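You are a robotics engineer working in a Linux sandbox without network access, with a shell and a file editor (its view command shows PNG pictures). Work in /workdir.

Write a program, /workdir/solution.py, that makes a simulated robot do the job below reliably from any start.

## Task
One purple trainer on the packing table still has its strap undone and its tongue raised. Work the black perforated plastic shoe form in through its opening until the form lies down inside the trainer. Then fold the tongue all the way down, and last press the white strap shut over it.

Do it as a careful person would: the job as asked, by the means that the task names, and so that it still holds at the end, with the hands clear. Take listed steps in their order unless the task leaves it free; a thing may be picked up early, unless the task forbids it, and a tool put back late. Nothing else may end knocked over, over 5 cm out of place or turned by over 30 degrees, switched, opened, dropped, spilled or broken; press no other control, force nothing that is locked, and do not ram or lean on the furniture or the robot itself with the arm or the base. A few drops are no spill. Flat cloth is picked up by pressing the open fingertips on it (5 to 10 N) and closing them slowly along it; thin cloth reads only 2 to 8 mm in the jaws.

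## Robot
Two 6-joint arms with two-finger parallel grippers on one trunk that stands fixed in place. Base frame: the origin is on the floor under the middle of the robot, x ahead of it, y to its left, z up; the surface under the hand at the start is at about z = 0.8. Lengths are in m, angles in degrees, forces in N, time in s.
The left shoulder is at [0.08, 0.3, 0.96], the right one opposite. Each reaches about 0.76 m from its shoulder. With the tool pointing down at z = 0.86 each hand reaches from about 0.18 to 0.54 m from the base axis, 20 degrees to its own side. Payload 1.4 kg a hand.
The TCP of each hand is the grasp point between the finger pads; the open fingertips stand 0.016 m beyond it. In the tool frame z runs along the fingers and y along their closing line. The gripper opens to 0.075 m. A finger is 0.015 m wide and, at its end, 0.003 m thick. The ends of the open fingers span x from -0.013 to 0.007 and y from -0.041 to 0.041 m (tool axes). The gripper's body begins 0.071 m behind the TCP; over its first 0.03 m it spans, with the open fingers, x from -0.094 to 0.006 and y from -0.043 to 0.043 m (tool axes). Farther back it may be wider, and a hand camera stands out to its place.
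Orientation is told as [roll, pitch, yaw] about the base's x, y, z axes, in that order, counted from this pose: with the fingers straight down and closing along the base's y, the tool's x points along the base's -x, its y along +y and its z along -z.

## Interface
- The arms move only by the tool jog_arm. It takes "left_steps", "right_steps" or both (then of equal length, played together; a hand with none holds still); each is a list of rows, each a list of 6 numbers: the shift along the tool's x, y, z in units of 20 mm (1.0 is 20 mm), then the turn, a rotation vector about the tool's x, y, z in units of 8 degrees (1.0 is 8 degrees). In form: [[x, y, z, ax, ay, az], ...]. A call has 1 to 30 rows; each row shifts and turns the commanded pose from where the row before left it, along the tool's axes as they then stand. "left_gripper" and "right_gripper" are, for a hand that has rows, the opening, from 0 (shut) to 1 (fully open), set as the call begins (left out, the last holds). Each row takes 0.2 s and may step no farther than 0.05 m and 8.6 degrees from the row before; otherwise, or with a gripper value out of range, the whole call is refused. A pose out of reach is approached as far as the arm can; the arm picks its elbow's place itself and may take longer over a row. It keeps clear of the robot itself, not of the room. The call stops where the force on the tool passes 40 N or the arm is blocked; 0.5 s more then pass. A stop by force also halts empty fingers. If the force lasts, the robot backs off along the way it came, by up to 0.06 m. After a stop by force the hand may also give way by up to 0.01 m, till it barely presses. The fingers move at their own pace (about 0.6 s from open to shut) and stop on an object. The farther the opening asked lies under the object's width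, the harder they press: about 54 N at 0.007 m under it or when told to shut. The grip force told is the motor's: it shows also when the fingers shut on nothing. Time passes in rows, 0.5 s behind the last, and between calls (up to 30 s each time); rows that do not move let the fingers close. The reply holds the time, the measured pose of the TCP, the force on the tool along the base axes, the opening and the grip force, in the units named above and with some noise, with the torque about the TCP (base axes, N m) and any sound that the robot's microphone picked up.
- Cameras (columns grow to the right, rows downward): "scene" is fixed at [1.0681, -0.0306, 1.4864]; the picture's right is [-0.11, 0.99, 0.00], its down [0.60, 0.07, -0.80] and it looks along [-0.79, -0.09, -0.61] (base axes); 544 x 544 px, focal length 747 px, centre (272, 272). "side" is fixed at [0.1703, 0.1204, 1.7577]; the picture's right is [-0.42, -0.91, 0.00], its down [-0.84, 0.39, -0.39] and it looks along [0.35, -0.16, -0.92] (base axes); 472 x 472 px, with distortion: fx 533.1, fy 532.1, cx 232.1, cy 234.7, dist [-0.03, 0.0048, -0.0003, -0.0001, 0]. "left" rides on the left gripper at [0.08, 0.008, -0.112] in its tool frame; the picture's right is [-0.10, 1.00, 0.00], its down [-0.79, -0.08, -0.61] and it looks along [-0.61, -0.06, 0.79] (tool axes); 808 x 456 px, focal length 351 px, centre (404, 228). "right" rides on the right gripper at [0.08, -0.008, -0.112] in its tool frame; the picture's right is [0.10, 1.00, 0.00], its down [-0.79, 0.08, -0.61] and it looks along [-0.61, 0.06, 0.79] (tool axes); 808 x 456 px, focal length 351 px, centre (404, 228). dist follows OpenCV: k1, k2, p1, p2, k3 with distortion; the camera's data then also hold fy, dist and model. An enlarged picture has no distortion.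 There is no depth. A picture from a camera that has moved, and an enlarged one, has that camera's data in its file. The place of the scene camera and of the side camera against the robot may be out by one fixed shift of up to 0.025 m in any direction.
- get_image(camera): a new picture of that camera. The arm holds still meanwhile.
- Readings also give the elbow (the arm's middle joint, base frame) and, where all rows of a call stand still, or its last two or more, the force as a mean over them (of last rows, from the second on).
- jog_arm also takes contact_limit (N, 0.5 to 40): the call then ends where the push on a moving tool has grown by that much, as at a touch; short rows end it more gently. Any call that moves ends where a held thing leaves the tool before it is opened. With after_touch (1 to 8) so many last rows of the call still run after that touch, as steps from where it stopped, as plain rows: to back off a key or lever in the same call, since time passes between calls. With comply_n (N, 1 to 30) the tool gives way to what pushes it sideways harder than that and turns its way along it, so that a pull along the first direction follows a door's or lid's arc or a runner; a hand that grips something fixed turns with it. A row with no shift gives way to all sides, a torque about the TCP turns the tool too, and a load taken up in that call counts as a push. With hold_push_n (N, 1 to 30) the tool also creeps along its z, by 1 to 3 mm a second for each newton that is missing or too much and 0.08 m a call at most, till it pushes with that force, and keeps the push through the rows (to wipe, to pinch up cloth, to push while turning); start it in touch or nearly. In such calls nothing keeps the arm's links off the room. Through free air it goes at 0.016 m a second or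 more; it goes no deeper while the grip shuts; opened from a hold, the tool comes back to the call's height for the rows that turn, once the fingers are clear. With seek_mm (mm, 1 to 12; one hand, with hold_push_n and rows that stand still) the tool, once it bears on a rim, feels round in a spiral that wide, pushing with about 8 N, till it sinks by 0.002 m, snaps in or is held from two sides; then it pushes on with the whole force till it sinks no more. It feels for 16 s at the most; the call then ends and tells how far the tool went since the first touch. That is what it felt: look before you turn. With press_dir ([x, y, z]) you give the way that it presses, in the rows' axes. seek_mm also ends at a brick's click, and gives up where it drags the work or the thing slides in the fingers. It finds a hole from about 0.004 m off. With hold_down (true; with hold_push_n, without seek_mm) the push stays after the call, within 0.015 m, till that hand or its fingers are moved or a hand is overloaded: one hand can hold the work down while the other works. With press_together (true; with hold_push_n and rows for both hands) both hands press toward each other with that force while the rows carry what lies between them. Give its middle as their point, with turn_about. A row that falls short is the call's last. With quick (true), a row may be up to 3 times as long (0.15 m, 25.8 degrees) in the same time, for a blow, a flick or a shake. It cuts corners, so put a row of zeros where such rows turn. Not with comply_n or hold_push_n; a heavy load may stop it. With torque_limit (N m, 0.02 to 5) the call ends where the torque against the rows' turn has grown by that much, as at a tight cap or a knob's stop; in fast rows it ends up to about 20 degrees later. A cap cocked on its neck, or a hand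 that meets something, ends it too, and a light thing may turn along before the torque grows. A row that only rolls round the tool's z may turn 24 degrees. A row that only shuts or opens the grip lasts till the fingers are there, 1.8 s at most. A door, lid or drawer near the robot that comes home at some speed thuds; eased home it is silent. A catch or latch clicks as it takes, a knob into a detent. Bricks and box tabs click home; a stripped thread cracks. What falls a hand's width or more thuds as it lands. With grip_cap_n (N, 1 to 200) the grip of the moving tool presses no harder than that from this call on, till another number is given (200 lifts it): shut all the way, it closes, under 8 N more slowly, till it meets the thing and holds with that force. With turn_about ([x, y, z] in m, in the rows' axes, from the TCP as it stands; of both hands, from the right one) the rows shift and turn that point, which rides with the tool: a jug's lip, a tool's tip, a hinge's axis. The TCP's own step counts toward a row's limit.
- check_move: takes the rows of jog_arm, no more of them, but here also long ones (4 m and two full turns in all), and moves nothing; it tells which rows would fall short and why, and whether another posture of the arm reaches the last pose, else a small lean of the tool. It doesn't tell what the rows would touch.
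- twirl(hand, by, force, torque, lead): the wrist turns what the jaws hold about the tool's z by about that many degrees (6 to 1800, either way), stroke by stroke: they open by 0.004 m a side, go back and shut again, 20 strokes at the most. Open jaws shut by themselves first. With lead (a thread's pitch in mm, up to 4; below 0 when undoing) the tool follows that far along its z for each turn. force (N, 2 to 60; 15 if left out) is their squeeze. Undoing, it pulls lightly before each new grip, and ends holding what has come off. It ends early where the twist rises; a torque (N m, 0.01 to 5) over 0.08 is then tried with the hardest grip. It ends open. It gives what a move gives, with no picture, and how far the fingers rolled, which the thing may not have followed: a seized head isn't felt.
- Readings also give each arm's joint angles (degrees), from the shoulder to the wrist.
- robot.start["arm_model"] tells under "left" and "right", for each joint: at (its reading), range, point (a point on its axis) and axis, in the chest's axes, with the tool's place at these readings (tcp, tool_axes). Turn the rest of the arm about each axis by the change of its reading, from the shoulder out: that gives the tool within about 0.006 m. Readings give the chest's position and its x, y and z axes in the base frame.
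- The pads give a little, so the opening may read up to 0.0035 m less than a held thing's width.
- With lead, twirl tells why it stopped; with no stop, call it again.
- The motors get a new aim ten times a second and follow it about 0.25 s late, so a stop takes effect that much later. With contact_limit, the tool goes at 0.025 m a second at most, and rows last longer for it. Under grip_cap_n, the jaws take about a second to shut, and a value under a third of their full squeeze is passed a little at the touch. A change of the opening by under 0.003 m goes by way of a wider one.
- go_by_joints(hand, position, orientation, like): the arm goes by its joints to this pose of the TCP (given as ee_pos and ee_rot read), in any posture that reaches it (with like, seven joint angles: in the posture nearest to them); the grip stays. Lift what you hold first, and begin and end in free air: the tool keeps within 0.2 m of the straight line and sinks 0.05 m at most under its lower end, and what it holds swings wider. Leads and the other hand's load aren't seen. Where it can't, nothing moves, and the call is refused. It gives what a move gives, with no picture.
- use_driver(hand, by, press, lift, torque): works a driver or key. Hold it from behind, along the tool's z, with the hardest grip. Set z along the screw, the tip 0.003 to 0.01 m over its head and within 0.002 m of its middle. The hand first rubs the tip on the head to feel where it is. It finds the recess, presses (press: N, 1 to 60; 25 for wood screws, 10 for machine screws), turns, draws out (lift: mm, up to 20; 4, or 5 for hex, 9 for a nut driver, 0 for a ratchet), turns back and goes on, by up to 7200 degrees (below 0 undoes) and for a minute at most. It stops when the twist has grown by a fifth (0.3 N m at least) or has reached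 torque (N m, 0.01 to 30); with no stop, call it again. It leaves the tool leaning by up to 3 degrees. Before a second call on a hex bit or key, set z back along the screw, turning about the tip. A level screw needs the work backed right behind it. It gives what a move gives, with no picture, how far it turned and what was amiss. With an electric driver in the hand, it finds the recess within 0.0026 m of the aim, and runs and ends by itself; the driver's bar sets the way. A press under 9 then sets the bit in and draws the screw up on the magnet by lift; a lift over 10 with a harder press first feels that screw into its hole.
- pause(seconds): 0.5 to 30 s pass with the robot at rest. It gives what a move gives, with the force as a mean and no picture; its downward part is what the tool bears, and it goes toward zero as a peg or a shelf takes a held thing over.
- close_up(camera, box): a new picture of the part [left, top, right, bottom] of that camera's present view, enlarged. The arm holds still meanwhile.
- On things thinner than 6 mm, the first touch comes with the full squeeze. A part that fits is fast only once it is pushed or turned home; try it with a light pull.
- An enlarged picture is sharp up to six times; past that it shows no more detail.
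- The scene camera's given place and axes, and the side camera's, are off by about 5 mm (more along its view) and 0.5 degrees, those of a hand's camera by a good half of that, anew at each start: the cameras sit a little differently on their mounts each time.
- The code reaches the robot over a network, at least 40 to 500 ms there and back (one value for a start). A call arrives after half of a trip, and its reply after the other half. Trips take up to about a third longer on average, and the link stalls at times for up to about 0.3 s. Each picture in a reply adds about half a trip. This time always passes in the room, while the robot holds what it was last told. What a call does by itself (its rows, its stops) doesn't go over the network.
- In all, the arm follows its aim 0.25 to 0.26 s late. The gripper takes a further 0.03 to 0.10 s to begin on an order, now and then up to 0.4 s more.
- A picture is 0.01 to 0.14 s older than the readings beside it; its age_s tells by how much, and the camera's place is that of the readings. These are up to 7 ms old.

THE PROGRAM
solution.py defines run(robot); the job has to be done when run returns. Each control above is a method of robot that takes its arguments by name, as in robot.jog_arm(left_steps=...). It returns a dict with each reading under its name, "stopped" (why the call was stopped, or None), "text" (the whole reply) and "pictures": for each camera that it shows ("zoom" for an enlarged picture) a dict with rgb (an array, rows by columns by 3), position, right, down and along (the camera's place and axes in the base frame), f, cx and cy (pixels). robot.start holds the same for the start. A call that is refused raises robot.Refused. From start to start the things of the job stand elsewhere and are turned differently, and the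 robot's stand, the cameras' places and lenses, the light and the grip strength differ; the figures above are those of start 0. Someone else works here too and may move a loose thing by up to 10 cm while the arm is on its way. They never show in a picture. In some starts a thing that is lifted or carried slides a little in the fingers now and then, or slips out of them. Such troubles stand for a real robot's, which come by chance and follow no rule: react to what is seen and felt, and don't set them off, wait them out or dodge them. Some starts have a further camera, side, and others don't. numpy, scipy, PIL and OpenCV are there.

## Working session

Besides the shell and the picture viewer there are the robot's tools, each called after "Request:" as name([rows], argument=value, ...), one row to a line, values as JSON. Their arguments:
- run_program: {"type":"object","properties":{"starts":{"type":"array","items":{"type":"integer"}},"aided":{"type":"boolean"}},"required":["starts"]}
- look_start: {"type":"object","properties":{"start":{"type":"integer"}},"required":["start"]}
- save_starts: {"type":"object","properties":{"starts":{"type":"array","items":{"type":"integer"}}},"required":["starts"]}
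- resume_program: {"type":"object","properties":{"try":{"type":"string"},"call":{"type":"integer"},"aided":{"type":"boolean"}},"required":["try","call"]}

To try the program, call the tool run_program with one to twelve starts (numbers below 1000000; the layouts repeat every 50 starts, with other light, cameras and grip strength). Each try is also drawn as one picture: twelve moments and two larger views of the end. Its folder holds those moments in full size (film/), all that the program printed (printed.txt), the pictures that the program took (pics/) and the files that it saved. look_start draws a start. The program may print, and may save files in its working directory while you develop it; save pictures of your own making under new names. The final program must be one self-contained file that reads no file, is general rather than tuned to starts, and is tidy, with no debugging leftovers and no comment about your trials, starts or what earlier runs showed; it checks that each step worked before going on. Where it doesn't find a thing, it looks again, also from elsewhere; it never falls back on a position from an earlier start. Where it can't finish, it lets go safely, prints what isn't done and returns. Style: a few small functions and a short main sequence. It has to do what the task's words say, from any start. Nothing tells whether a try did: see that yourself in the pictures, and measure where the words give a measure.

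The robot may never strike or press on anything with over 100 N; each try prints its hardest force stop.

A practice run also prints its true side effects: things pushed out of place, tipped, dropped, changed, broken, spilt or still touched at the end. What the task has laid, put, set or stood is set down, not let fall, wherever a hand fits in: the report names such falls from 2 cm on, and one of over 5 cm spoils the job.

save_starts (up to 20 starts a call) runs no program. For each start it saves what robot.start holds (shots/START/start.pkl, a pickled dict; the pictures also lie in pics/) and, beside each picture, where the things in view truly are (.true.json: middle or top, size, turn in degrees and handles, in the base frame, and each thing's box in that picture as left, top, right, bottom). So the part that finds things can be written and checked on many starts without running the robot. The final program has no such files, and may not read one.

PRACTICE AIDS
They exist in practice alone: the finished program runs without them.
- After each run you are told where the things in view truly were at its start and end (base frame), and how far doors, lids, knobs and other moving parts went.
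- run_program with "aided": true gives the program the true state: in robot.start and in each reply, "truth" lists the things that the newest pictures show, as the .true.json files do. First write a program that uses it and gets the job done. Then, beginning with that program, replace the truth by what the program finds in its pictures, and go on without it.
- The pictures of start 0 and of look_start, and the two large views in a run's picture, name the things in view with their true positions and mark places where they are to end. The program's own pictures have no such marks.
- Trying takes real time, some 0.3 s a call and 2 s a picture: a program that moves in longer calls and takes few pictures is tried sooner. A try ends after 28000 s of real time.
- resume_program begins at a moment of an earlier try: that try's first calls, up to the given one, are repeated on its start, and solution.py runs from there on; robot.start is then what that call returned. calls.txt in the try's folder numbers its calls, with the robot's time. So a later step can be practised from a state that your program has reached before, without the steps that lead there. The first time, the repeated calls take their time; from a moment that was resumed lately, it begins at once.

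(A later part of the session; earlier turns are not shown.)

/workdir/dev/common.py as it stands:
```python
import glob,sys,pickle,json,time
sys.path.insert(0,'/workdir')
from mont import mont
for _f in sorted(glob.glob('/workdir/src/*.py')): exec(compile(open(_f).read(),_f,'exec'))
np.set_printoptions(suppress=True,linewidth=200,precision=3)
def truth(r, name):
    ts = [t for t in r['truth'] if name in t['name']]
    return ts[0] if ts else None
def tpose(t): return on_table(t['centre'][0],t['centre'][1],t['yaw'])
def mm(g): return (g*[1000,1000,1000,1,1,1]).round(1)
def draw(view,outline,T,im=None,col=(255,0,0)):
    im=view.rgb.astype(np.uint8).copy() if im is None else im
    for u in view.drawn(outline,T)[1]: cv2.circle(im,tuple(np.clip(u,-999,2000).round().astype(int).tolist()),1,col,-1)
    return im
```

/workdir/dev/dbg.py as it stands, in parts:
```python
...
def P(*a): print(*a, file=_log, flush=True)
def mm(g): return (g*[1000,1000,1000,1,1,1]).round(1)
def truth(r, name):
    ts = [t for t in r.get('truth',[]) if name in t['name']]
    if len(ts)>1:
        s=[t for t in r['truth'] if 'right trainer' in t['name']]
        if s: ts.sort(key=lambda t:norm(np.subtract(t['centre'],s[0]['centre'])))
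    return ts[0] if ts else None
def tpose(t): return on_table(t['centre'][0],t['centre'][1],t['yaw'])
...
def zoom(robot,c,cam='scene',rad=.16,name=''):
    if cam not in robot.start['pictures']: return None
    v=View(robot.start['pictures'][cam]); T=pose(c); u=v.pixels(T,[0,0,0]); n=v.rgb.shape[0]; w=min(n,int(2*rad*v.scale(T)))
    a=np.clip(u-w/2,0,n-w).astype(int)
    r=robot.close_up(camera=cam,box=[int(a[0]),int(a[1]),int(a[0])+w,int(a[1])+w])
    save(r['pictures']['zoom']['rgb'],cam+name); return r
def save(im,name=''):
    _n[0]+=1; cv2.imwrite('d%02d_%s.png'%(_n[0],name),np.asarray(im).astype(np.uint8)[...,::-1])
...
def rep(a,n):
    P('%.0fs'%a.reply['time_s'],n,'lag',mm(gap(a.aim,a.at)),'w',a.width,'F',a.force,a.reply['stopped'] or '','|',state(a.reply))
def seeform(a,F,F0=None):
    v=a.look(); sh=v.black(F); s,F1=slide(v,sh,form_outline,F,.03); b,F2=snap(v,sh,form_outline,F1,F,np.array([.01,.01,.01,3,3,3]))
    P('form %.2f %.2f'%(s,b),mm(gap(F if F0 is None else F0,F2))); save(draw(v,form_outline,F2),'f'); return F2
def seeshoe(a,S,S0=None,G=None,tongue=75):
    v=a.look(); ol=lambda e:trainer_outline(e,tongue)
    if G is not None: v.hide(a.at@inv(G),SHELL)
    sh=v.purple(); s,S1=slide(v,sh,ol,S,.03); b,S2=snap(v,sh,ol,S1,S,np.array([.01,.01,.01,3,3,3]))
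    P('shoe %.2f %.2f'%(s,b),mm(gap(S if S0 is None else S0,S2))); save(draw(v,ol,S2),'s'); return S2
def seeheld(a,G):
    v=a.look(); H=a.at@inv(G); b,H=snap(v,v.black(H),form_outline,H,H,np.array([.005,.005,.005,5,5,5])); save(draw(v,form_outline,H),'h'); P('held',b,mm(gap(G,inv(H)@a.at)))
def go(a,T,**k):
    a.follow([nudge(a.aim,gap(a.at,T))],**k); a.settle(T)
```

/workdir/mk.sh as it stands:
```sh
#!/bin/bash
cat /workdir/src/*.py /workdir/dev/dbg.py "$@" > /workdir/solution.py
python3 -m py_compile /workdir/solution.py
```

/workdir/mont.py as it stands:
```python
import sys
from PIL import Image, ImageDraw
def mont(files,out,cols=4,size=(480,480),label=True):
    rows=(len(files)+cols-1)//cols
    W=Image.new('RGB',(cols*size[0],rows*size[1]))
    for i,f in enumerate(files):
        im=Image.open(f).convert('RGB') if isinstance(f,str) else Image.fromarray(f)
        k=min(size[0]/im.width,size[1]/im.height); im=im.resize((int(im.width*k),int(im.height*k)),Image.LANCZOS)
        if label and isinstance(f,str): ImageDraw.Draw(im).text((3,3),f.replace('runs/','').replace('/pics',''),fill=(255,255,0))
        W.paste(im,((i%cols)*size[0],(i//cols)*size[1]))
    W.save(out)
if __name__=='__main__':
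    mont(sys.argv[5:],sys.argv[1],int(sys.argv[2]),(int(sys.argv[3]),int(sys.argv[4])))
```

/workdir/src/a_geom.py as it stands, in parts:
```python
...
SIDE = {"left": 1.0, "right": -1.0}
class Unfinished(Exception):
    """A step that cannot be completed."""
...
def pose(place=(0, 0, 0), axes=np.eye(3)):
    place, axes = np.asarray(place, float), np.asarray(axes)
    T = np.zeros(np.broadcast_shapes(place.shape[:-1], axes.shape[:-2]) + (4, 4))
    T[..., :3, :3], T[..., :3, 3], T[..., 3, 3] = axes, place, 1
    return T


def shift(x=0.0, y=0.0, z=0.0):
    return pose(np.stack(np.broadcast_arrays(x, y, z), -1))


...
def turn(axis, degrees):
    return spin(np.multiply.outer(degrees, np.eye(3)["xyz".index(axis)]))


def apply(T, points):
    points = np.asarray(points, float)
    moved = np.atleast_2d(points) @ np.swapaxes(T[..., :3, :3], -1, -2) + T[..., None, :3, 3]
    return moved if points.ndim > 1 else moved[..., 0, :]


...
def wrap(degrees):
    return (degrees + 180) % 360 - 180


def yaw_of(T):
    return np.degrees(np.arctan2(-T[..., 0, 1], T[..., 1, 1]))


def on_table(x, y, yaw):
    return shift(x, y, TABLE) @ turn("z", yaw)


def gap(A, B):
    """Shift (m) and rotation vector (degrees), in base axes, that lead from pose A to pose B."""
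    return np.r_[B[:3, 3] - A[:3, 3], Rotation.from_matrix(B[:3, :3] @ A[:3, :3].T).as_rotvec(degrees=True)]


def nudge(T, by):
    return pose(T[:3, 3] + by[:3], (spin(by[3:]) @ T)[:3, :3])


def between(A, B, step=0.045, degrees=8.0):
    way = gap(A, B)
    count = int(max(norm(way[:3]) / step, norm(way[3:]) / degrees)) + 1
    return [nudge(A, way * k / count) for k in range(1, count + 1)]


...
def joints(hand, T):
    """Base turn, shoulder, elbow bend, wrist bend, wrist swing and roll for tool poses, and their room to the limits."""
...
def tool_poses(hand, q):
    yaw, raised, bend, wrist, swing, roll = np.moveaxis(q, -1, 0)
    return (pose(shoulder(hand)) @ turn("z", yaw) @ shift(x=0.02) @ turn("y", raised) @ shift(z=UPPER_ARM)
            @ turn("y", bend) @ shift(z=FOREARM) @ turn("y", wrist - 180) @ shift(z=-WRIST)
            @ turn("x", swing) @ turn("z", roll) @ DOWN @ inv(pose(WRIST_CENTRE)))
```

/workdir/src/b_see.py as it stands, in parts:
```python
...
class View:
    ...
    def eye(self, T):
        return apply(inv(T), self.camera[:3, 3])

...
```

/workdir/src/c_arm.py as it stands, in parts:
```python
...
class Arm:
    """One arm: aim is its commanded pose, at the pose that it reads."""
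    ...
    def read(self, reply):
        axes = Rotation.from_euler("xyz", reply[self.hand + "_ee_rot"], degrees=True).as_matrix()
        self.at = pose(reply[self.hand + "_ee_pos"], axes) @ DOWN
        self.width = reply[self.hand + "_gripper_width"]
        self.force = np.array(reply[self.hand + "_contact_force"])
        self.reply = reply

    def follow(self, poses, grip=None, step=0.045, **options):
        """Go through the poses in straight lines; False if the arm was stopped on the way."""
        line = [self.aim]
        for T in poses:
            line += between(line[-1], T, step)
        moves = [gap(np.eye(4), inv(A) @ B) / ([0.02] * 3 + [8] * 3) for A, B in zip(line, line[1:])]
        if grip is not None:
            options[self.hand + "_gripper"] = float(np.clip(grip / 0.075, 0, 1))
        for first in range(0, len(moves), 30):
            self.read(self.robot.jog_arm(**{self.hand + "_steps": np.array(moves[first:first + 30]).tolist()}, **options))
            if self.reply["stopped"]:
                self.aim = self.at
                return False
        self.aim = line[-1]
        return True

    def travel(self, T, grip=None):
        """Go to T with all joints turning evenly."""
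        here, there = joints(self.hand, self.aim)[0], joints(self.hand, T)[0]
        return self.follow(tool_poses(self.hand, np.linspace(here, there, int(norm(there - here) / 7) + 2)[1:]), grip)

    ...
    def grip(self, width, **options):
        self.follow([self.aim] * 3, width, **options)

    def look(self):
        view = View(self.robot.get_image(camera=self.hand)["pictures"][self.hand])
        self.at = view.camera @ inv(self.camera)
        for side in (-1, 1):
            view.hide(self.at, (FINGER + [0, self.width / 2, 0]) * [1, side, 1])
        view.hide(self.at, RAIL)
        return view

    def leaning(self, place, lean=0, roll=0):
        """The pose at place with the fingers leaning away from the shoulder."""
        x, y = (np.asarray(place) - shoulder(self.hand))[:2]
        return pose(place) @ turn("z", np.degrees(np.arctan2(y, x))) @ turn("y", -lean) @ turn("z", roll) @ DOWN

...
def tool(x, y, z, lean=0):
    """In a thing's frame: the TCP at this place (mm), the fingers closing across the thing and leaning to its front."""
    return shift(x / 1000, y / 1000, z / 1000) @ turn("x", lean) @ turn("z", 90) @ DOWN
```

View /workdir/pics/a.png

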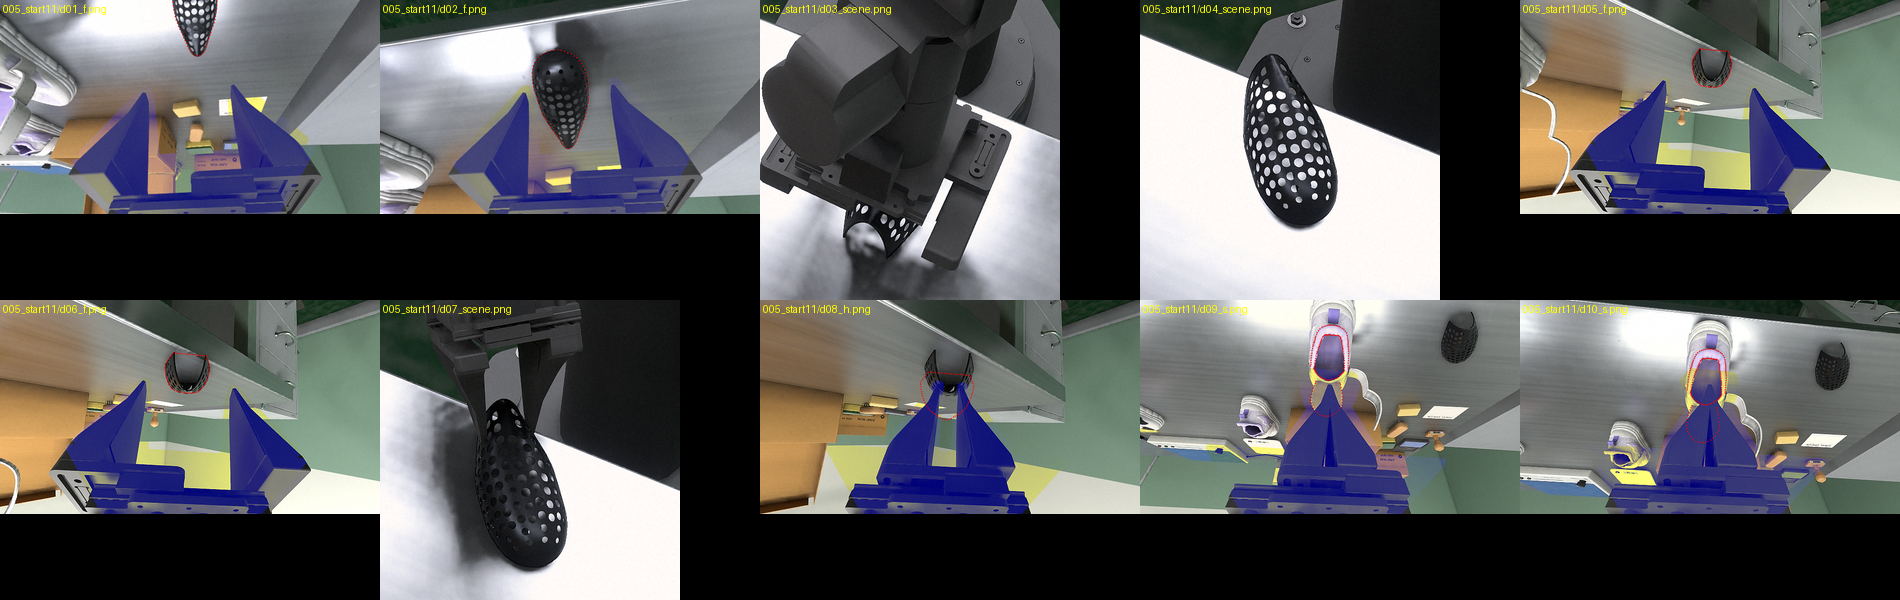

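```bash
cd /workdir && sed -n 14,26p runs/005_start11/calls.txt | cut -c1-260; python3 - <<'E'
exec(open('dev/common.py').read())
G=tool(0,-5,20,-12)@turn('z',180);F1=on_table(.5,.03,-54)
for z in (0,.02,.04,.08): print(joints('left',F1@shift(z=z)@G))
E
```

```text
14 17.8 s jog_arm
15 19.0 s jog_arm
16 23.3 s jog_arm
17 25.0 s jog_arm
18 26.4 s jog_arm
19 27.4 s jog_arm
20 33.2 s jog_arm
21 33.3 s close_up
22 37.3 s jog_arm
23 38.7 s jog_arm
24 39.5 s jog_arm
25 40.4 s jog_arm
26 40.5 s get_image
(array([ -32.942,   67.905,   20.682,   95.781,  -11.188, -111.486]), np.float64(5.919410167528298))
(array([ -32.942,   68.975,   14.012,  101.381,  -11.188, -111.486]), np.float64(0.3193434129483137))
(array([ -32.942,   73.675,    0.   ,  110.693,  -11.188, -111.486]), np.float64(-8.992705610130983))
(array([ -32.942,   69.524,    0.   ,  114.844,  -11.188, -111.486]), np.float64(-14.04383137140952))
```

```bash
cd /workdir && python3 - <<'E'
import re
s=open('src/c_arm.py').read()
s=s.replace("""            line += between(line[-1], T, step)
""","""            line += between(line[-1], T, step)
        q, room = joints(self.hand, np.array(line))
        if room[1:].min() < -1:
            raise Unfinished("a place is out of the arm's reach")
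""")
open('src/c_arm.py','w').write(s)
E
cat > dev/e4.py <<'E'
def run(robot):
    s=robot.start
    for c in ('scene','side','left','right'): s['pictures'].update(robot.get_image(camera=c)['pictures'])
    L,R=Arm(robot,'left'),Arm(robot,'right')
    first=True
    for y,z,lean,cap in ((-42,16,45,20),(-42,16,45,8),(-30,16,40,20),(-30,16,40,50),(-22,16,30,20),(-22,22,30,20),(-35,16,20,20)):
        F0=tpose(truth(robot.get_image(camera='scene'),'form'))
        G=tool(0,y,z,lean)
        if first: R.travel(F0@shift(z=.17)@G@shift(z=-.07)); first=False
        go(R,F0@shift(y=-.01,z=.04)@G); F=seeform(R,F0,F0)
        F=pose([0,0,F0[2,3]-F[2,3]])@F
        go(R,F@G,step=.01)
        def rp(n):
            f=truth(R.reply,'form'); P('  ',n,mm(gap(G,inv(F)@R.at))[:3],R.width,R.force,(apply(inv(F0),f['centre'])*1000).round(),f['tilt'],wrap(f['yaw']-yaw_of(F0)).round(),(R.reply['stopped'] or '')[:60])
        P(y,z,lean,cap); rp('at')
        R.grip(0,grip_cap_n=cap); rp('grip')
        A=R.aim; R.follow([shift(z=.018)@A],step=.01); rp('lift'); save(R.look().rgb[:330,250:560]); R.follow([R.aim]*20); rp('wait')
        R.follow([A],step=.01); R.grip(.075); R.follow([shift(z=.04)@A])
E
./mk.sh dev/e4.py
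```

```text
(no output)
```

Request:
resume_program(try="005_start11", call=21, aided=true)

```text
start 11: the program crashed; ended at 120 s after 66 calls; force stops 0; side effects: none; picture: runs/006_start11/film.png
truly, at the start (base frame, m): small shoe form middle [0.529, 0.102, 0.818], turned 89.0 degrees; small purple right trainer middle [0.565, -0.19, 0.852], turned -90.0 degrees; shoe tongue middle [0.598, -0.191, 0.903], turned to 75.0 degrees (shut 0.0, open 75.0); hook-and-loop strap middle [0.568, -0.131, 0.882], turned to 88.0 degrees (shut 0.0, open 88.0); outer side of the collar middle [0.531, -0.219, 0.871], turned to -0.0 degrees (shut 0.0, open 28.0); inner side of the collar middle [0.531, -0.162, 0.871], turned to -0.0 degrees (shut 0.0, open 28.0); strap end middle [0.569, -0.11, 0.936], turned to 70.4 degrees (shut 0.0, open 70.0); check card middle [0.78, 0.19, 0.8], turned -88.0 degrees; crepe rubber block middle [0.76, 0.06, 0.81], turned -78.0 degrees
truly, at the end (base frame, m): small shoe form middle [0.607, 0.132, 0.818], turned -49.0 degrees; small purple right trainer middle [0.565, -0.19, 0.852], turned -90.0 degrees; shoe tongue middle [0.598, -0.191, 0.903], turned to 75.0 degrees (shut 0.0, open 75.0); hook-and-loop strap middle [0.568, -0.131, 0.882], turned to 88.0 degrees (shut 0.0, open 88.0); crepe rubber block middle [0.76, 0.06, 0.81], turned -78.0 degrees; strap end middle [0.569, -0.11, 0.936], turned to 70.4 degrees (shut 0.0, open 70.0); inner side of the collar middle [0.531, -0.162, 0.871], turned to -0.0 degrees (shut 0.0, open 28.0); check card middle [0.78, 0.19, 0.8], turned -88.0 degrees; outer side of the collar middle [0.531, -0.219, 0.871], turned to -0.0 degrees (shut 0.0, open 28.0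); nail brush middle [0.88, 0.07, 0.816], turned -10.0 degrees; rubber stamp middle [0.92, 0.24, 0.838], turned -85.0 degrees; shoe box middle [0.91, -0.16, 0.855], turned -180.0 degrees
truly, parts that move: shoe tongue turns from 0 (shut) to 75 (open) degrees: 75 at the start, 75 to 75 on the way, 75 at the end; hook-and-loop strap turns from 0 (shut) to 88 (open) degrees: 88 at the start, 88 to 88 on the way, 88 at the end; outer side of the collar turns from 0 (shut) to 28 (open) degrees: -0 at the start, -0 to -0 on the way, -0 at the end; inner side of the collar turns from 0 (shut) to 28 (open) degrees: -0 at the start, -0 to -0 on the way, -0 at the end; strap end turns from 0 (shut) to 70 (open) degrees: 70.4 at the start, 70.4 to 70.4 on the way, 70.4 at the end
Traceback (most recent call last):
  File "solution.py", line 421, in run
    go(R,F0@shift(y=-.01,z=.04)@G); F=seeform(R,F0,F0)
    ~~^^^^^^^^^^^^^^^^^^^^^^^^^^^^
  File "solution.py", line 411, in go
    a.follow([nudge(a.aim,gap(a.at,T))],**k); a.settle(T)
    ~~~~~~~~^^^^^^^^^^^^^^^^^^^^^^^^^^^^^^^^
  File "solution.py", line 313, in follow
    raise Unfinished("a place is out of the arm's reach")
<run_path>.Unfinished: a place is out of the arm's reach
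```

```bash
cd /workdir && d=$(ls -d runs/* | tail -1); cat $d/log.txt | cut -c1-170; python3 mont.py pics/a.png 7 270 290 $(ls $d/d*_.png)
```

```text
form 0.81 0.72 [-2.4  3.4  3.5 -0.1 -0.6  1.9]
-42 16 45 20
   at [0.4 0.3 2. ] 0.0751 [-7.4 -5.2  7.2] [ 0.  0. 18.] 0 0.0 
   grip [-2.3  8.9  5.1] 0.0356 [-3.7 -2.   3.1] [-5. 12. 18.] 0 2.0 
   lift [-2.7  6.1 10. ] 0.031 [ 4.   2.  -0.7] [-5. 13. 18.] 0 1.0 
   wait [-3.  6. 10.] 0.0304 [ 2.1  1.7 -0.4] [-5. 14. 18.] 0 1.0 
form 0.83 0.72 [-1.5  2.2  4.5  0.3 -1.2  1.2]
-42 16 45 8
   at [1.4 0.9 3.1] 0.0749 [-9.2 -7.6  5.8] [ 0.  0. 18.] 0 0.0 
   grip [0.8 9.6 8.4] 0.0326 [-4.3 -3.4  2.9] [ 1. 16. 18.] 0 0.0 
   lift [0.7 1.  7.6] 0.0185 [ 2.5  1.9 -1.1] [ 1. 34. 18.] 0 0.0 stopped in row 2 (right hand): the held thing left the tool;
   wait [1.1 1.6 8. ] 0.0 [-1.2 -0.6  0.1] [ 1. 34. 18.] 0 0.0 
form 0.83 0.72 [-2.6  2.7  5.   0.7 -1.1  2.2]
-30 16 40 20
   at [-0.1  0.9  4.3] 0.0749 [-3.1 -2.4  5.7] [ 0.  0. 18.] 0 0.0 
   grip [-0.9  7.1  6.9] 0.0428 [-0.8 -1.9  4.1] [-1.  7. 18.] 0 1.0 
   lift [-1.   5.6  9.8] 0.0407 [5.2 4.8 1.4] [-1.  7. 18.] 0 1.0 
   wait [-0.7  5.5  9.7] 0.0407 [4.2 3.3 1. ] [-1.  7. 18.] 0 1.0 
form 0.81 0.69 [-0.7  2.   5.3  0.9 -1.   1.2]
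-30 16 40 50
   at [0.3 1.6 4.7] 0.0749 [1.8 1.4 6.3] [ 0.  0. 18.] 0 0.0 
   grip [0.5 7.7 8.1] 0.0005 [3.3 1.2 0. ] [ 0. 47. 18.] 0 1.0 stopped in row 1 (right hand): the held thing left the tool;
   lift [-0.5  3.2  9.7] 0.0005 [ 2.   1.2 -2.9] [ 0. 47. 18.] 0 1.0 
   wait [-0.4  3.5 10.2] 0.0005 [ 1.4  0.2 -2.6] [ 0. 47. 18.] 0 1.0 
```

View /workdir/pics/a.png

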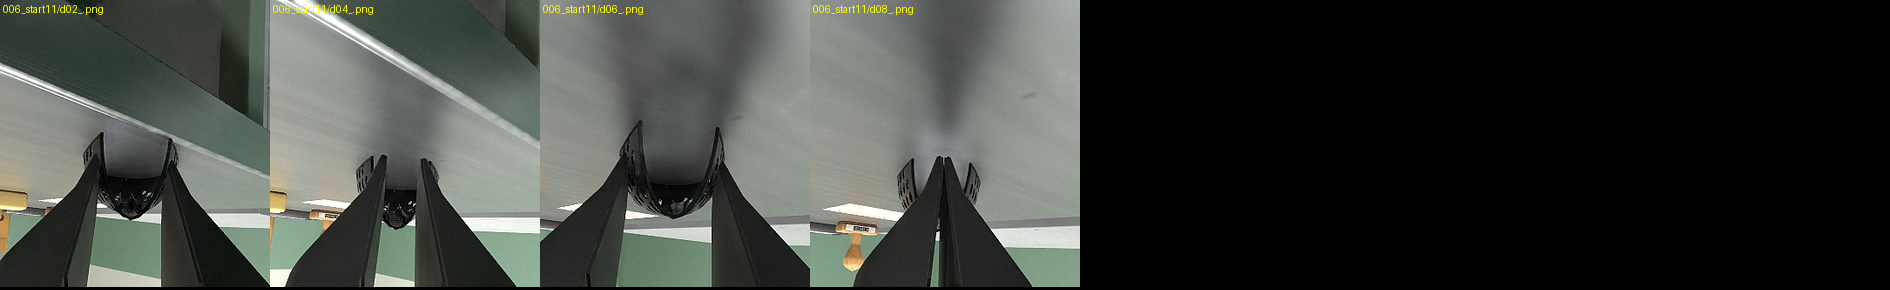

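```bash
cd /workdir && cat >> dev/dbg.py <<'E'
def arms(robot):
    s=robot.start
    for c in ('scene','side','left','right'):
        if c not in s['pictures']: s['pictures'].update(robot.get_image(camera=c)['pictures'])
    return Arm(robot,'left'),Arm(robot,'right')
def mv(a,T,**k): return a.follow([nudge(a.aim,gap(a.at,T))],**k)
E
cat > dev/e4.py <<'E'
def run(robot):
    L,R=arms(robot)
    o=robot.get_image(camera='scene'); F0=tpose(truth(o,'form')); S0=tpose(truth(o,'right trainer'))
    G=tool(0,-20,17,40)
    R.travel(F0@shift(z=.17)@G@shift(z=-.07))
    go(R,F0@shift(y=-.02,z=.04)@G); F=seeform(R,F0,F0)
    go(R,F@tool(0,-72,21,45),grip=0)
    for y in (-64,-60,-56,-52): mv(R,F@tool(0,y,21,45),step=.005); rep(R,mm(gap(np.eye(4),inv(F)@R.at))[:3])
    mv(R,F@tool(0,-72,21,45))
    go(R,F0@shift(y=-.03,z=.04)@G,grip=.075); F=seeform(R,F0,F0)
    go(R,F@shift(z=.012)@G); mv(R,F@G,step=.005); rep(R,'at')
    R.grip(0,grip_cap_n=20); rep(R,'gripped')
    R.follow([shift(z=.18)@R.aim],step=.02); rep(R,'lifted')
    seeheld(R,G)
    S=S0
    R.travel(S@tool(0,-130,230,25))
    for T0 in (tool(0,-100,185,10),):
        go(R,S@T0); rep(R,'over'); S=seeshoe(R,S,S0,G)
    for ny,nz,p in ((-40,92,35),(-20,70,35),(0,55,33),(20,42,32),(35,33,30),(50,27,27),(62,25,20)):
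        T=S@shift(0,ny/1e3,nz/1e3)@turn('x',-p)@shift(y=-.053)@G
        if ny==-40: go(R,T); off=gap(R.at,R.aim)
        else: R.follow([nudge(T,off)],step=.006)
        rep(R,(ny,nz,p)); P('   expected',apply(inv(S)@T@inv(G),[0,0,.018])*1000)
        zoom(robot,S0[:3,3]+[-.03,0,.07],rad=.1); save(R.look().rgb[:330,250:560])
    R.grip(R.width+.008); rep(R,'open')
    R.follow([S@tool(0,-30,100,20),S@tool(0,-90,160,15)],step=.008); rep(R,'out')
    zoom(robot,S0[:3,3]+[-.03,0,.07],rad=.1); save(R.look().rgb[:330,250:560],'out')
E
./mk.sh dev/e4.py
```

```text
(no output)
```

Request:
resume_program(try="005_start11", call=21, aided=true)

```text
start 11: the program ran to its end; ended at 90 s after 59 calls; force stops 0; side effects: none; picture: runs/007_start11/film.png
truly, at the start (base frame, m): small shoe form middle [0.529, 0.102, 0.818], turned 89.0 degrees; small purple right trainer middle [0.565, -0.19, 0.852], turned -90.0 degrees; shoe tongue middle [0.598, -0.191, 0.903], turned to 75.0 degrees (shut 0.0, open 75.0); hook-and-loop strap middle [0.568, -0.131, 0.882], turned to 88.0 degrees (shut 0.0, open 88.0); outer side of the collar middle [0.531, -0.219, 0.871], turned to -0.0 degrees (shut 0.0, open 28.0); inner side of the collar middle [0.531, -0.162, 0.871], turned to -0.0 degrees (shut 0.0, open 28.0); strap end middle [0.569, -0.11, 0.936], turned to 70.4 degrees (shut 0.0, open 70.0); check card middle [0.78, 0.19, 0.8], turned -88.0 degrees; crepe rubber block middle [0.76, 0.06, 0.81], turned -78.0 degrees
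truly, at the end (base frame, m): small shoe form middle [0.541, 0.067, 0.818], turned -58.0 degrees; small purple right trainer middle [0.57, -0.19, 0.852], turned -91.0 degrees; shoe tongue middle [0.603, -0.191, 0.903], turned to 75.0 degrees (shut 0.0, open 75.0); hook-and-loop strap middle [0.574, -0.13, 0.882], turned to 88.0 degrees (shut 0.0, open 88.0); outer side of the collar middle [0.536, -0.218, 0.871], turned to -0.0 degrees (shut 0.0, open 28.0); inner side of the collar middle [0.536, -0.162, 0.871], turned to -0.0 degrees (shut 0.0, open 28.0); strap end middle [0.574, -0.11, 0.936], turned to 70.4 degrees (shut 0.0, open 70.0); outer side of the collar middle [0.815, -0.379, 0.871], turned to -0.0 degrees (shut 0.0, open 28.0); crepe rubber block middle [0.76, 0.06, 0.81], turned -78.0 degrees; strap end middle [0.852, -0.373, 0.869], turned to -0.0 degrees (shut 0.0, open 70.0); inner side of the collar middle [0.82, -0.435, 0.871], turned to -0.0 degrees (shut 0.0, open 28.0); shoe tongue middle [0.847, -0.405, 0.879], turned to -0.0 degrees (shut 0.0, open 75.0); small purple left trainer middle [0.851, -0.405, 0.852], turned -86.0 degrees; hook-and-loop strap middle [0.855, -0.422, 0.883], turned to -0.0 degrees (shut 0.0, open 88.0)
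truly, parts that move: shoe tongue turns from 0 (shut) to 75 (open) degrees: 75 at the start, 75 to 75 on the way, 75 at the end; hook-and-loop strap turns from 0 (shut) to 88 (open) degrees: 88 at the start, 87.9 to 88 on the way, 88 at the end; outer side of the collar turns from 0 (shut) to 28 (open) degrees: -0 at the start, -0 to -0 on the way, -0 at the end; inner side of the collar turns from 0 (shut) to 28 (open) degrees: -0 at the start, -0 to -0 on the way, -0 at the end; strap end turns from 0 (shut) to 70 (open) degrees: 70.4 at the start, 70.4 to 70.4 on the way, 70.4 at the end; inner side of the collar turns from 0 (shut) to 28 (open) degrees: -0 at the start, -0 to -0 on the way, -0 at the end; outer side of the collar turns from 0 (shut) to 28 (open) degrees: -0 at the start, -0 to -0 on the way, -0 at the end; strap end turns from 0 (shut) to 70 (open) degrees: 70.4 at the start, 70.4 to 70.4 on the way, 70.4 at the end
```

```bash
cd /workdir && d=$(ls -d runs/* | tail -1); cat $d/log.txt | sed 's/tg 75.0 st 88.0 se 70.4//; s/shoe .0.565, -0.19, 0.852. -90.0 t0//'; python3 mont.py pics/a.png 6 320 320 $(ls $d/d*.png | tail -18)
```

```text
form 0.80 0.71 [-2.2  3.4  3.7  0.5 -1.1  2. ]
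46s [  0.9 -62.7  29.9] lag [ 3.4 -1.3  5.1  0.3 -1.  -0.1] w 0.0 F [-3.7 -2.   1. ]  |  form [-254.  -25.   18.] y35 t0 [0.799, 0.836]  co -0.0 ci -0.0
47s [ -0.3 -60.6  19.9] lag [ 2.8 -1.4  3.9  0.1 -0.7  0.1] w 0.0 F [-4.4 -3.7  0.8]  |  form [-254.  -25.   18.] y35 t0 [0.799, 0.836]  co -0.0 ci -0.0
48s [ -0.2 -55.9  21.7] lag [ 2.7 -1.2  4.6  0.1 -0.6  0.1] w 0.0 F [-3.4 -3.9  1. ]  |  form [-254.  -25.   18.] y35 t0 [0.799, 0.836]  co -0.0 ci -0.0
48s [ -0.1 -53.7  19.9] lag [ 1.3 -2.2  3.5  0.1 -0.4  0.1] w 0.0 F [-1.6 -2.6  1.2]  |  form [-254.  -25.   18.] y35 t0 [0.799, 0.836]  co -0.0 ci -0.0
form 0.38 0.28 [ 6.3  5.2  8.7  0.4 -0.6  0.6]
56s at lag [ 4.8  0.1  9.8  0.4 -0.8 -0.6] w 0.0751 F [3.1 1.3 1.6]  |  form [-254.  -25.   18.] y35 t0 [0.799, 0.836]  co -0.0 ci -0.0
61s gripped lag [ 4.  -1.   6.1  0.5 -0.8 -0.1] w 0.0007 F [-0.4  0.   1.2]  |  form [-257.  -24.   18.] y32 t0 [0.799, 0.836]  co -0.0 ci -0.0
64s lifted lag [ 2.2 -2.7 -8.9 -0.5  0.4 -0. ] w 0.0007 F [-4.5 -4.7 -4.3]  |  form [-257.  -24.   18.] y32 t0 [0.799, 0.836]  co -0.0 ci -0.0
held 0.1 [ 1.7  0.8 -2.3  1.  -1.3  2.3]
69s over lag [-0.9 -2.3  2.9  0.1 -0.5 -0.3] w 0.0007 F [-3.8 -1.5 -1.1]  |  form [-257.  -24.   18.] y32 t0 [0.799, 0.836]  co -0.0 ci -0.0
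shoe 0.37 0.64 [-1.8  2.1  0.6  0.6  0.2  0.2]
72s (-40, 92, 35) lag [ 0.8 -1.   5.3 -0.3 -0.7 -0.1] w 0.0007 F [7.4 2.6 2.8]  |  form [-257.  -24.   18.] y32 t0 [0.799, 0.836]  co -0.0 ci -0.0
   expected [  0.    -73.091 137.144]
74s (-20, 70, 35) lag [-1.1 -1.3  4.8 -0.5 -0.5 -0.4] w 0.0007 F [-1.7 -0.6  1. ]  |  form [-257.  -24.   18.] y32 t0 [0.799, 0.836]  co -0.0 ci -0.0
   expected [  0.    -53.091 115.144]
76s (0, 55, 33) lag [ 0.   1.1  7.2  0.1 -0.6 -0.1] w 0.0007 F [-3.9 -0.5 -0.6]  |  form [-257.  -24.   18.] y32 t0 [0.799, 0.836]  co -0.0 ci -0.0
   expected [  0.    -34.646  98.962]
78s (20, 42, 32) lag [ 0.6  0.6  7.3  0.3 -0.7 -0.4] w 0.0007 F [-10.3  -2.1  -3. ]  |  form [-257.  -24.   18.] y32 t0 [0.799, 0.836]  co -0.0 ci -0.0
   expected [ -0.    -15.408  85.351]
80s (35, 33, 30) lag [ 1.1  1.   7.   0.3 -0.4 -0.4] w 0.0007 F [3.1 1.3 0.4]  |  form [-257.  -24.   18.] y32 t0 [0.799, 0.836]  co -0.0 ci -0.0
   expected [ 0.    -1.899 75.088]
81s (50, 27, 27) lag [-3.8  1.1  8.6  0.4  0.7 -0. ] w 0.0007 F [2.8 0.4 3.6]  | shoe [0.567, -0.19, 0.853] -90.0 t1 form [-257.  -26.   18.] y32 t0 [0.799, 0.836]  co -0.0 ci -0.0
   expected [ 0.    10.948 67.1  ]
83s (62, 25, 20) lag [ 4.7  2.5 12.8  1.3 -1.3  0.3] w 0.0007 F [9.9 2.9 5.5]  | shoe [0.57, -0.19, 0.857] -90.0 t4 form [-257.  -29.   18.] y32 t0 [0.799, 0.836]  co -0.0 ci -0.0
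   expected [ 0.    18.353 60.042]
85s open lag [ 1.2  2.2 13.   1.  -0.6  0.3] w 0.0094 F [-3.3 -1.   0.7]  | shoe [0.57, -0.19, 0.857] -90.0 t4 form [-257.  -29.   18.] y32 t0 [0.799, 0.836] tg 75.0 st 87.9 se 70.3 co -0.0 ci -0.0
90s out lag [ 2.8 -2.2 -4.4 -0.3 -0.   0.1] w 0.0095 F [7.4 1.  1.2]  | shoe [0.57, -0.19, 0.852] -91.0 t0 form [-256.  -33.   18.] y33 t0 [0.799, 0.836]  co -0.0 ci -0.0
```

View /workdir/pics/a.png

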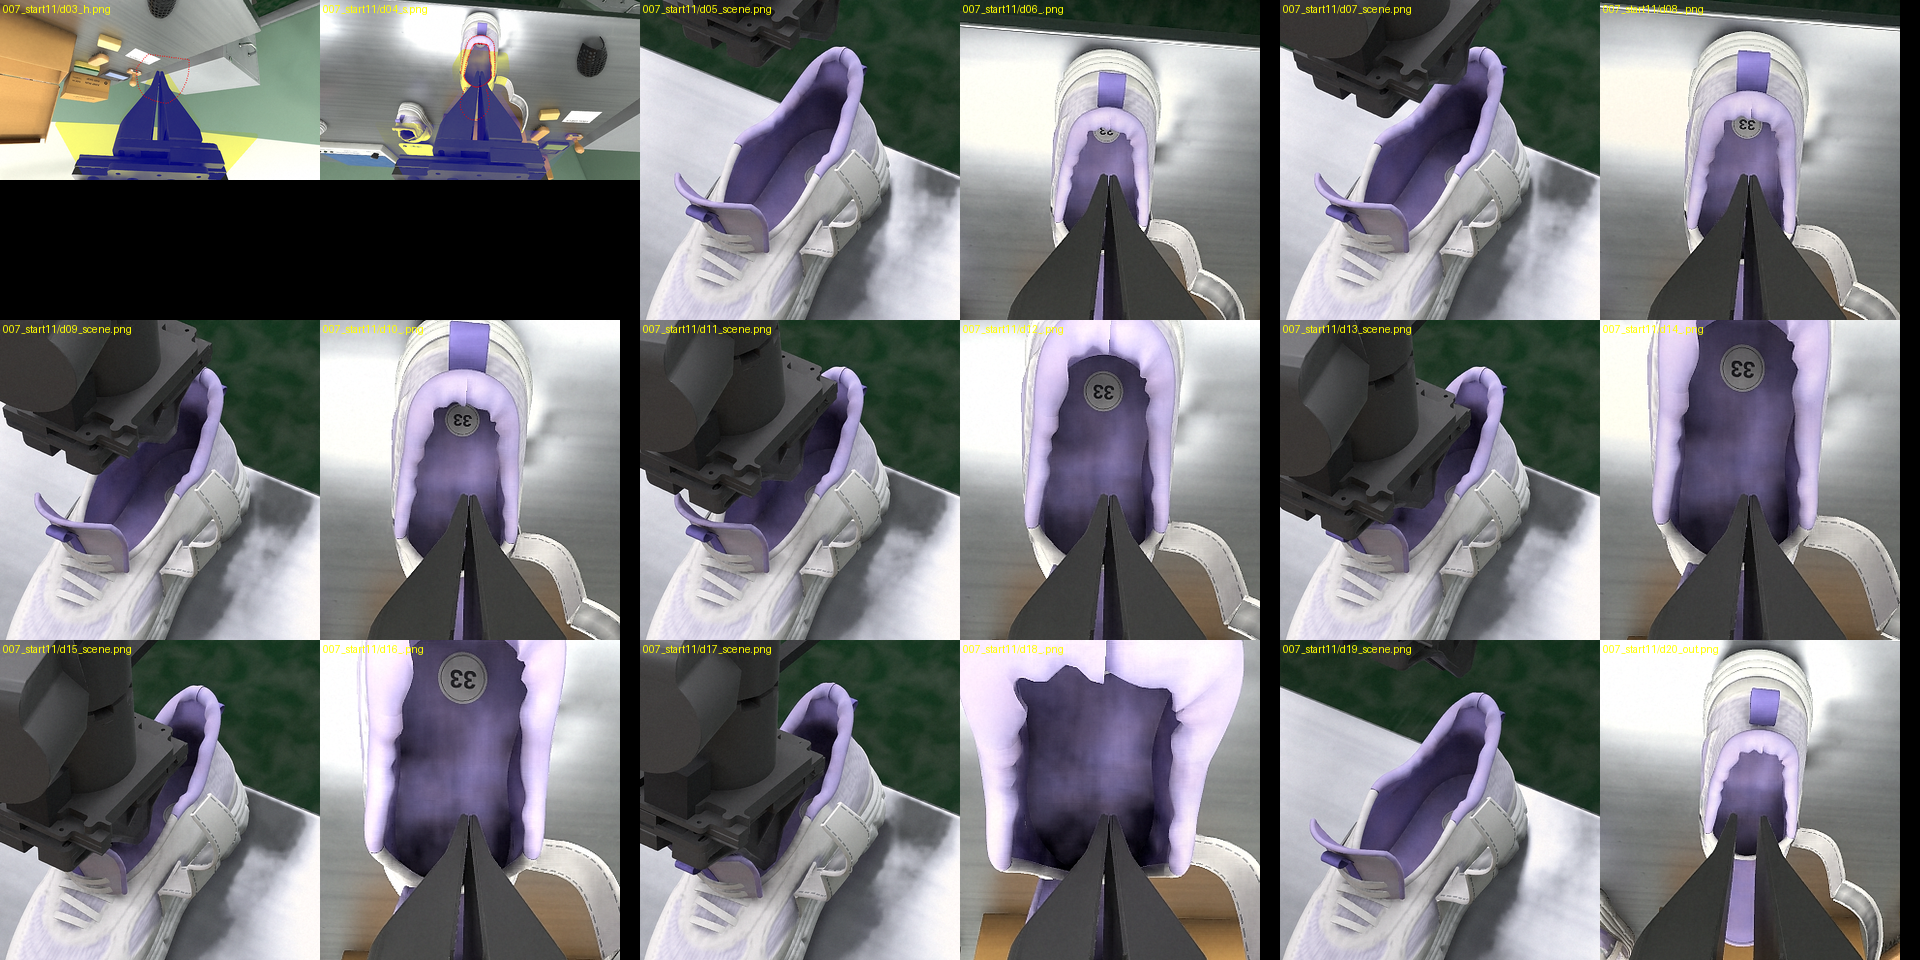

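```bash
cd /workdir && cat > dev/e5.py <<'E'
def run(robot):
    L,R=arms(robot)
    o=robot.get_image(camera='scene'); F0=tpose(truth(o,'form')); S0=tpose(truth(o,'right trainer'))
    G=tool(0,-20,17,40)
    R.travel(F0@shift(z=.17)@G@shift(z=-.07))
    A=F0@shift(y=-.02,z=.06)@G
    def e(T): return (apply(inv(F0),T[:3,3])-apply(inv(F0),A[:3,3]))*1000
    R.follow([A]); P('arrive',e(R.at).round(1))
    for n in (1,3,10): R.follow([A]*n); P('hold',n,e(R.at).round(1))
    for ax in (2,0,1):
        o=[]
        for d in (-2,-4,-6,-8,-10,-12,-14,-12,-10,-8,-6,-4,-2,0,2,4,6,0):
            R.follow([F0@pose(np.eye(3)[ax]*d/1000)@inv(F0)@A]); o.append(e(R.at))
        P('axis',ax); P(np.array(o).T.round(1))
    for st in (.045,.005):
      for d in ((0,0,40),(0,-30,30),(0,-30,0),(30,0,0),(-30,0,0)):
        R.follow([F0@pose(np.array(d)/1000)@inv(F0)@A]); R.follow([A],step=st); a=e(R.at); R.follow([A]*2); P('from',d,st,a.round(1),e(R.at).round(1))
E
./mk.sh dev/e5.py
```

```text
(no output)
```

Request:
resume_program(try="005_start11", call=21, aided=true)

```text
start 11: the program ran to its end; ended at 124 s after 94 calls; force stops 0; side effects: none; picture: runs/008_start11/film.png
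truly, at the start (base frame, m): small shoe form middle [0.529, 0.102, 0.818], turned 89.0 degrees; small purple right trainer middle [0.565, -0.19, 0.852], turned -90.0 degrees; shoe tongue middle [0.598, -0.191, 0.903], turned to 75.0 degrees (shut 0.0, open 75.0); hook-and-loop strap middle [0.568, -0.131, 0.882], turned to 88.0 degrees (shut 0.0, open 88.0); outer side of the collar middle [0.531, -0.219, 0.871], turned to -0.0 degrees (shut 0.0, open 28.0); inner side of the collar middle [0.531, -0.162, 0.871], turned to -0.0 degrees (shut 0.0, open 28.0); strap end middle [0.569, -0.11, 0.936], turned to 70.4 degrees (shut 0.0, open 70.0); check card middle [0.78, 0.19, 0.8], turned -88.0 degrees; crepe rubber block middle [0.76, 0.06, 0.81], turned -78.0 degrees
truly, at the end (base frame, m): small shoe form middle [0.493, 0.033, 0.818], turned -52.0 degrees; small purple right trainer middle [0.565, -0.19, 0.852], turned -90.0 degrees; shoe tongue middle [0.598, -0.191, 0.903], turned to 75.0 degrees (shut 0.0, open 75.0); hook-and-loop strap middle [0.568, -0.131, 0.882], turned to 88.0 degrees (shut 0.0, open 88.0); strap end middle [0.569, -0.11, 0.936], turned to 70.4 degrees (shut 0.0, open 70.0); inner side of the collar middle [0.531, -0.162, 0.871], turned to -0.0 degrees (shut 0.0, open 28.0); outer side of the collar middle [0.531, -0.219, 0.871], turned to -0.0 degrees (shut 0.0, open 28.0); crepe rubber block middle [0.76, 0.06, 0.81], turned -78.0 degrees; check card middle [0.78, 0.19, 0.8], turned -88.0 degrees; nail brush middle [0.88, 0.07, 0.816], turned -10.0 degrees
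truly, parts that move: shoe tongue turns from 0 (shut) to 75 (open) degrees: 75 at the start, 75 to 75 on the way, 75 at the end; hook-and-loop strap turns from 0 (shut) to 88 (open) degrees: 88 at the start, 88 to 88 on the way, 88 at the end; outer side of the collar turns from 0 (shut) to 28 (open) degrees: -0 at the start, -0 to -0 on the way, -0 at the end; inner side of the collar turns from 0 (shut) to 28 (open) degrees: -0 at the start, -0 to -0 on the way, -0 at the end; strap end turns from 0 (shut) to 70 (open) degrees: 70.4 at the start, 70.4 to 70.4 on the way, 70.4 at the end
```

```bash
cd /workdir && d=$(ls -d runs/* | tail -1); cat $d/log.txt
```

```text
arrive [2.6 1.6 7.3]
hold 1 [3.1 1.6 7.3]
hold 3 [3.  1.5 7.2]
hold 10 [3.  1.3 7. ]
axis 2
[[ 3.   3.4  2.7  2.9  3.2  3.1  3.8  2.8  2.8  2.9  2.2  2.8  2.5  2.7  2.8  3.3  3.   2.2]
 [ 1.6  2.1  2.2  2.7  2.5  3.4  3.5  3.4  3.3  2.5  1.5  0.1 -0.7 -0.9 -1.8 -1.1 -1.7  0.4]
 [ 5.3  3.6  1.2 -0.  -3.  -3.  -4.4 -4.7 -4.7 -5.  -5.1 -6.  -6.4 -5.9 -5.3 -4.1 -2.8 -1.9]]
axis 0
[[  1.7   0.5  -2.3  -4.7  -6.8  -8.3 -10.3 -10.   -8.2  -7.5  -5.4  -3.2  -1.1   1.1   3.3   5.1   7.1   4.2]
 [  0.5   0.5   0.5   0.5   0.5   0.6   0.5   0.4   0.6   0.7   0.7   0.5   0.5   0.5   0.5   0.6   0.3   0.4]
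 [ -2.   -1.9  -1.9  -2.   -1.9  -1.7  -1.9  -2.   -1.8  -1.6  -1.4  -1.9  -1.7  -1.6  -1.6  -1.6  -1.8  -1.4]]
axis 1
[[  4.3   4.1   4.1   3.9   3.6   3.8   3.8   3.7   3.7   3.6   3.8   3.7   3.8   3.8   3.7   3.2   3.    3.3]
 [  0.2  -1.7  -4.7  -7.5  -9.3 -10.8 -13.2 -13.1 -12.8  -9.5  -5.6  -3.   -1.    0.9   2.6   4.8   6.7   1.8]
 [ -1.8  -4.   -5.3  -5.2  -5.2  -4.2  -4.2  -4.7  -4.2  -0.6   3.4   3.4   3.6   3.9   3.9   3.9   3.   -2.5]]
from (0, 0, 40) 0.045 [ 2.9  4.1 11.9] [ 3.4  3.6 11.3]
from (0, -30, 30) 0.045 [ 4.1 -1.   2.7] [ 4.1 -1.   2.7]
from (0, -30, 0) 0.045 [4.6 3.  6.1] [4.4 3.2 6.2]
from (30, 0, 0) 0.045 [3.6 2.2 3.9] [3.1 2.2 3.9]
from (-30, 0, 0) 0.045 [2.1 2.1 3.7] [2.5 2.1 3.7]
from (0, 0, 40) 0.005 [2.6 2.8 8.5] [2.6 2.7 8.5]
from (0, -30, 30) 0.005 [ 3.  -1.9  2.3] [ 2.4 -1.9  2.5]
from (0, -30, 0) 0.005 [2.6 1.1 3.7] [2.3 1.2 4.1]
from (30, 0, 0) 0.005 [3.2 2.  3.3] [3.2 2.  3.3]
from (-30, 0, 0) 0.005 [0.9 2.  2.9] [1.2 1.9 2.8]
```

```bash
cd /workdir && cat > dev/e5.py <<'E'
def run(robot):
    L,R=arms(robot); rng=np.random.default_rng(1); out=[]
    for a in (L,R): a.follow([shift(-.04,0,.11)@a.aim])
    for a in (L,R):
      for place,lean in (((.42,.3*SIDE[a.hand],1.05),30),((.6,.25*SIDE[a.hand],1.08),60)):
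        a.travel(a.leaning(place,lean)); q0=joints(a.hand,a.aim)[0]
        for i in range(24):
            q=q0+rng.uniform(-3,3,6); b=joints(a.hand,a.at)[0]; c=joints(a.hand,a.aim)[0]
            a.follow([tool_poses(a.hand,q)],step=(.045,.008)[i%2]); out.append([b,c,q,joints(a.hand,a.at)[0]])
    np.save('q.npy',out)
E
./mk.sh dev/e5.py
```

```text
(no output)
```

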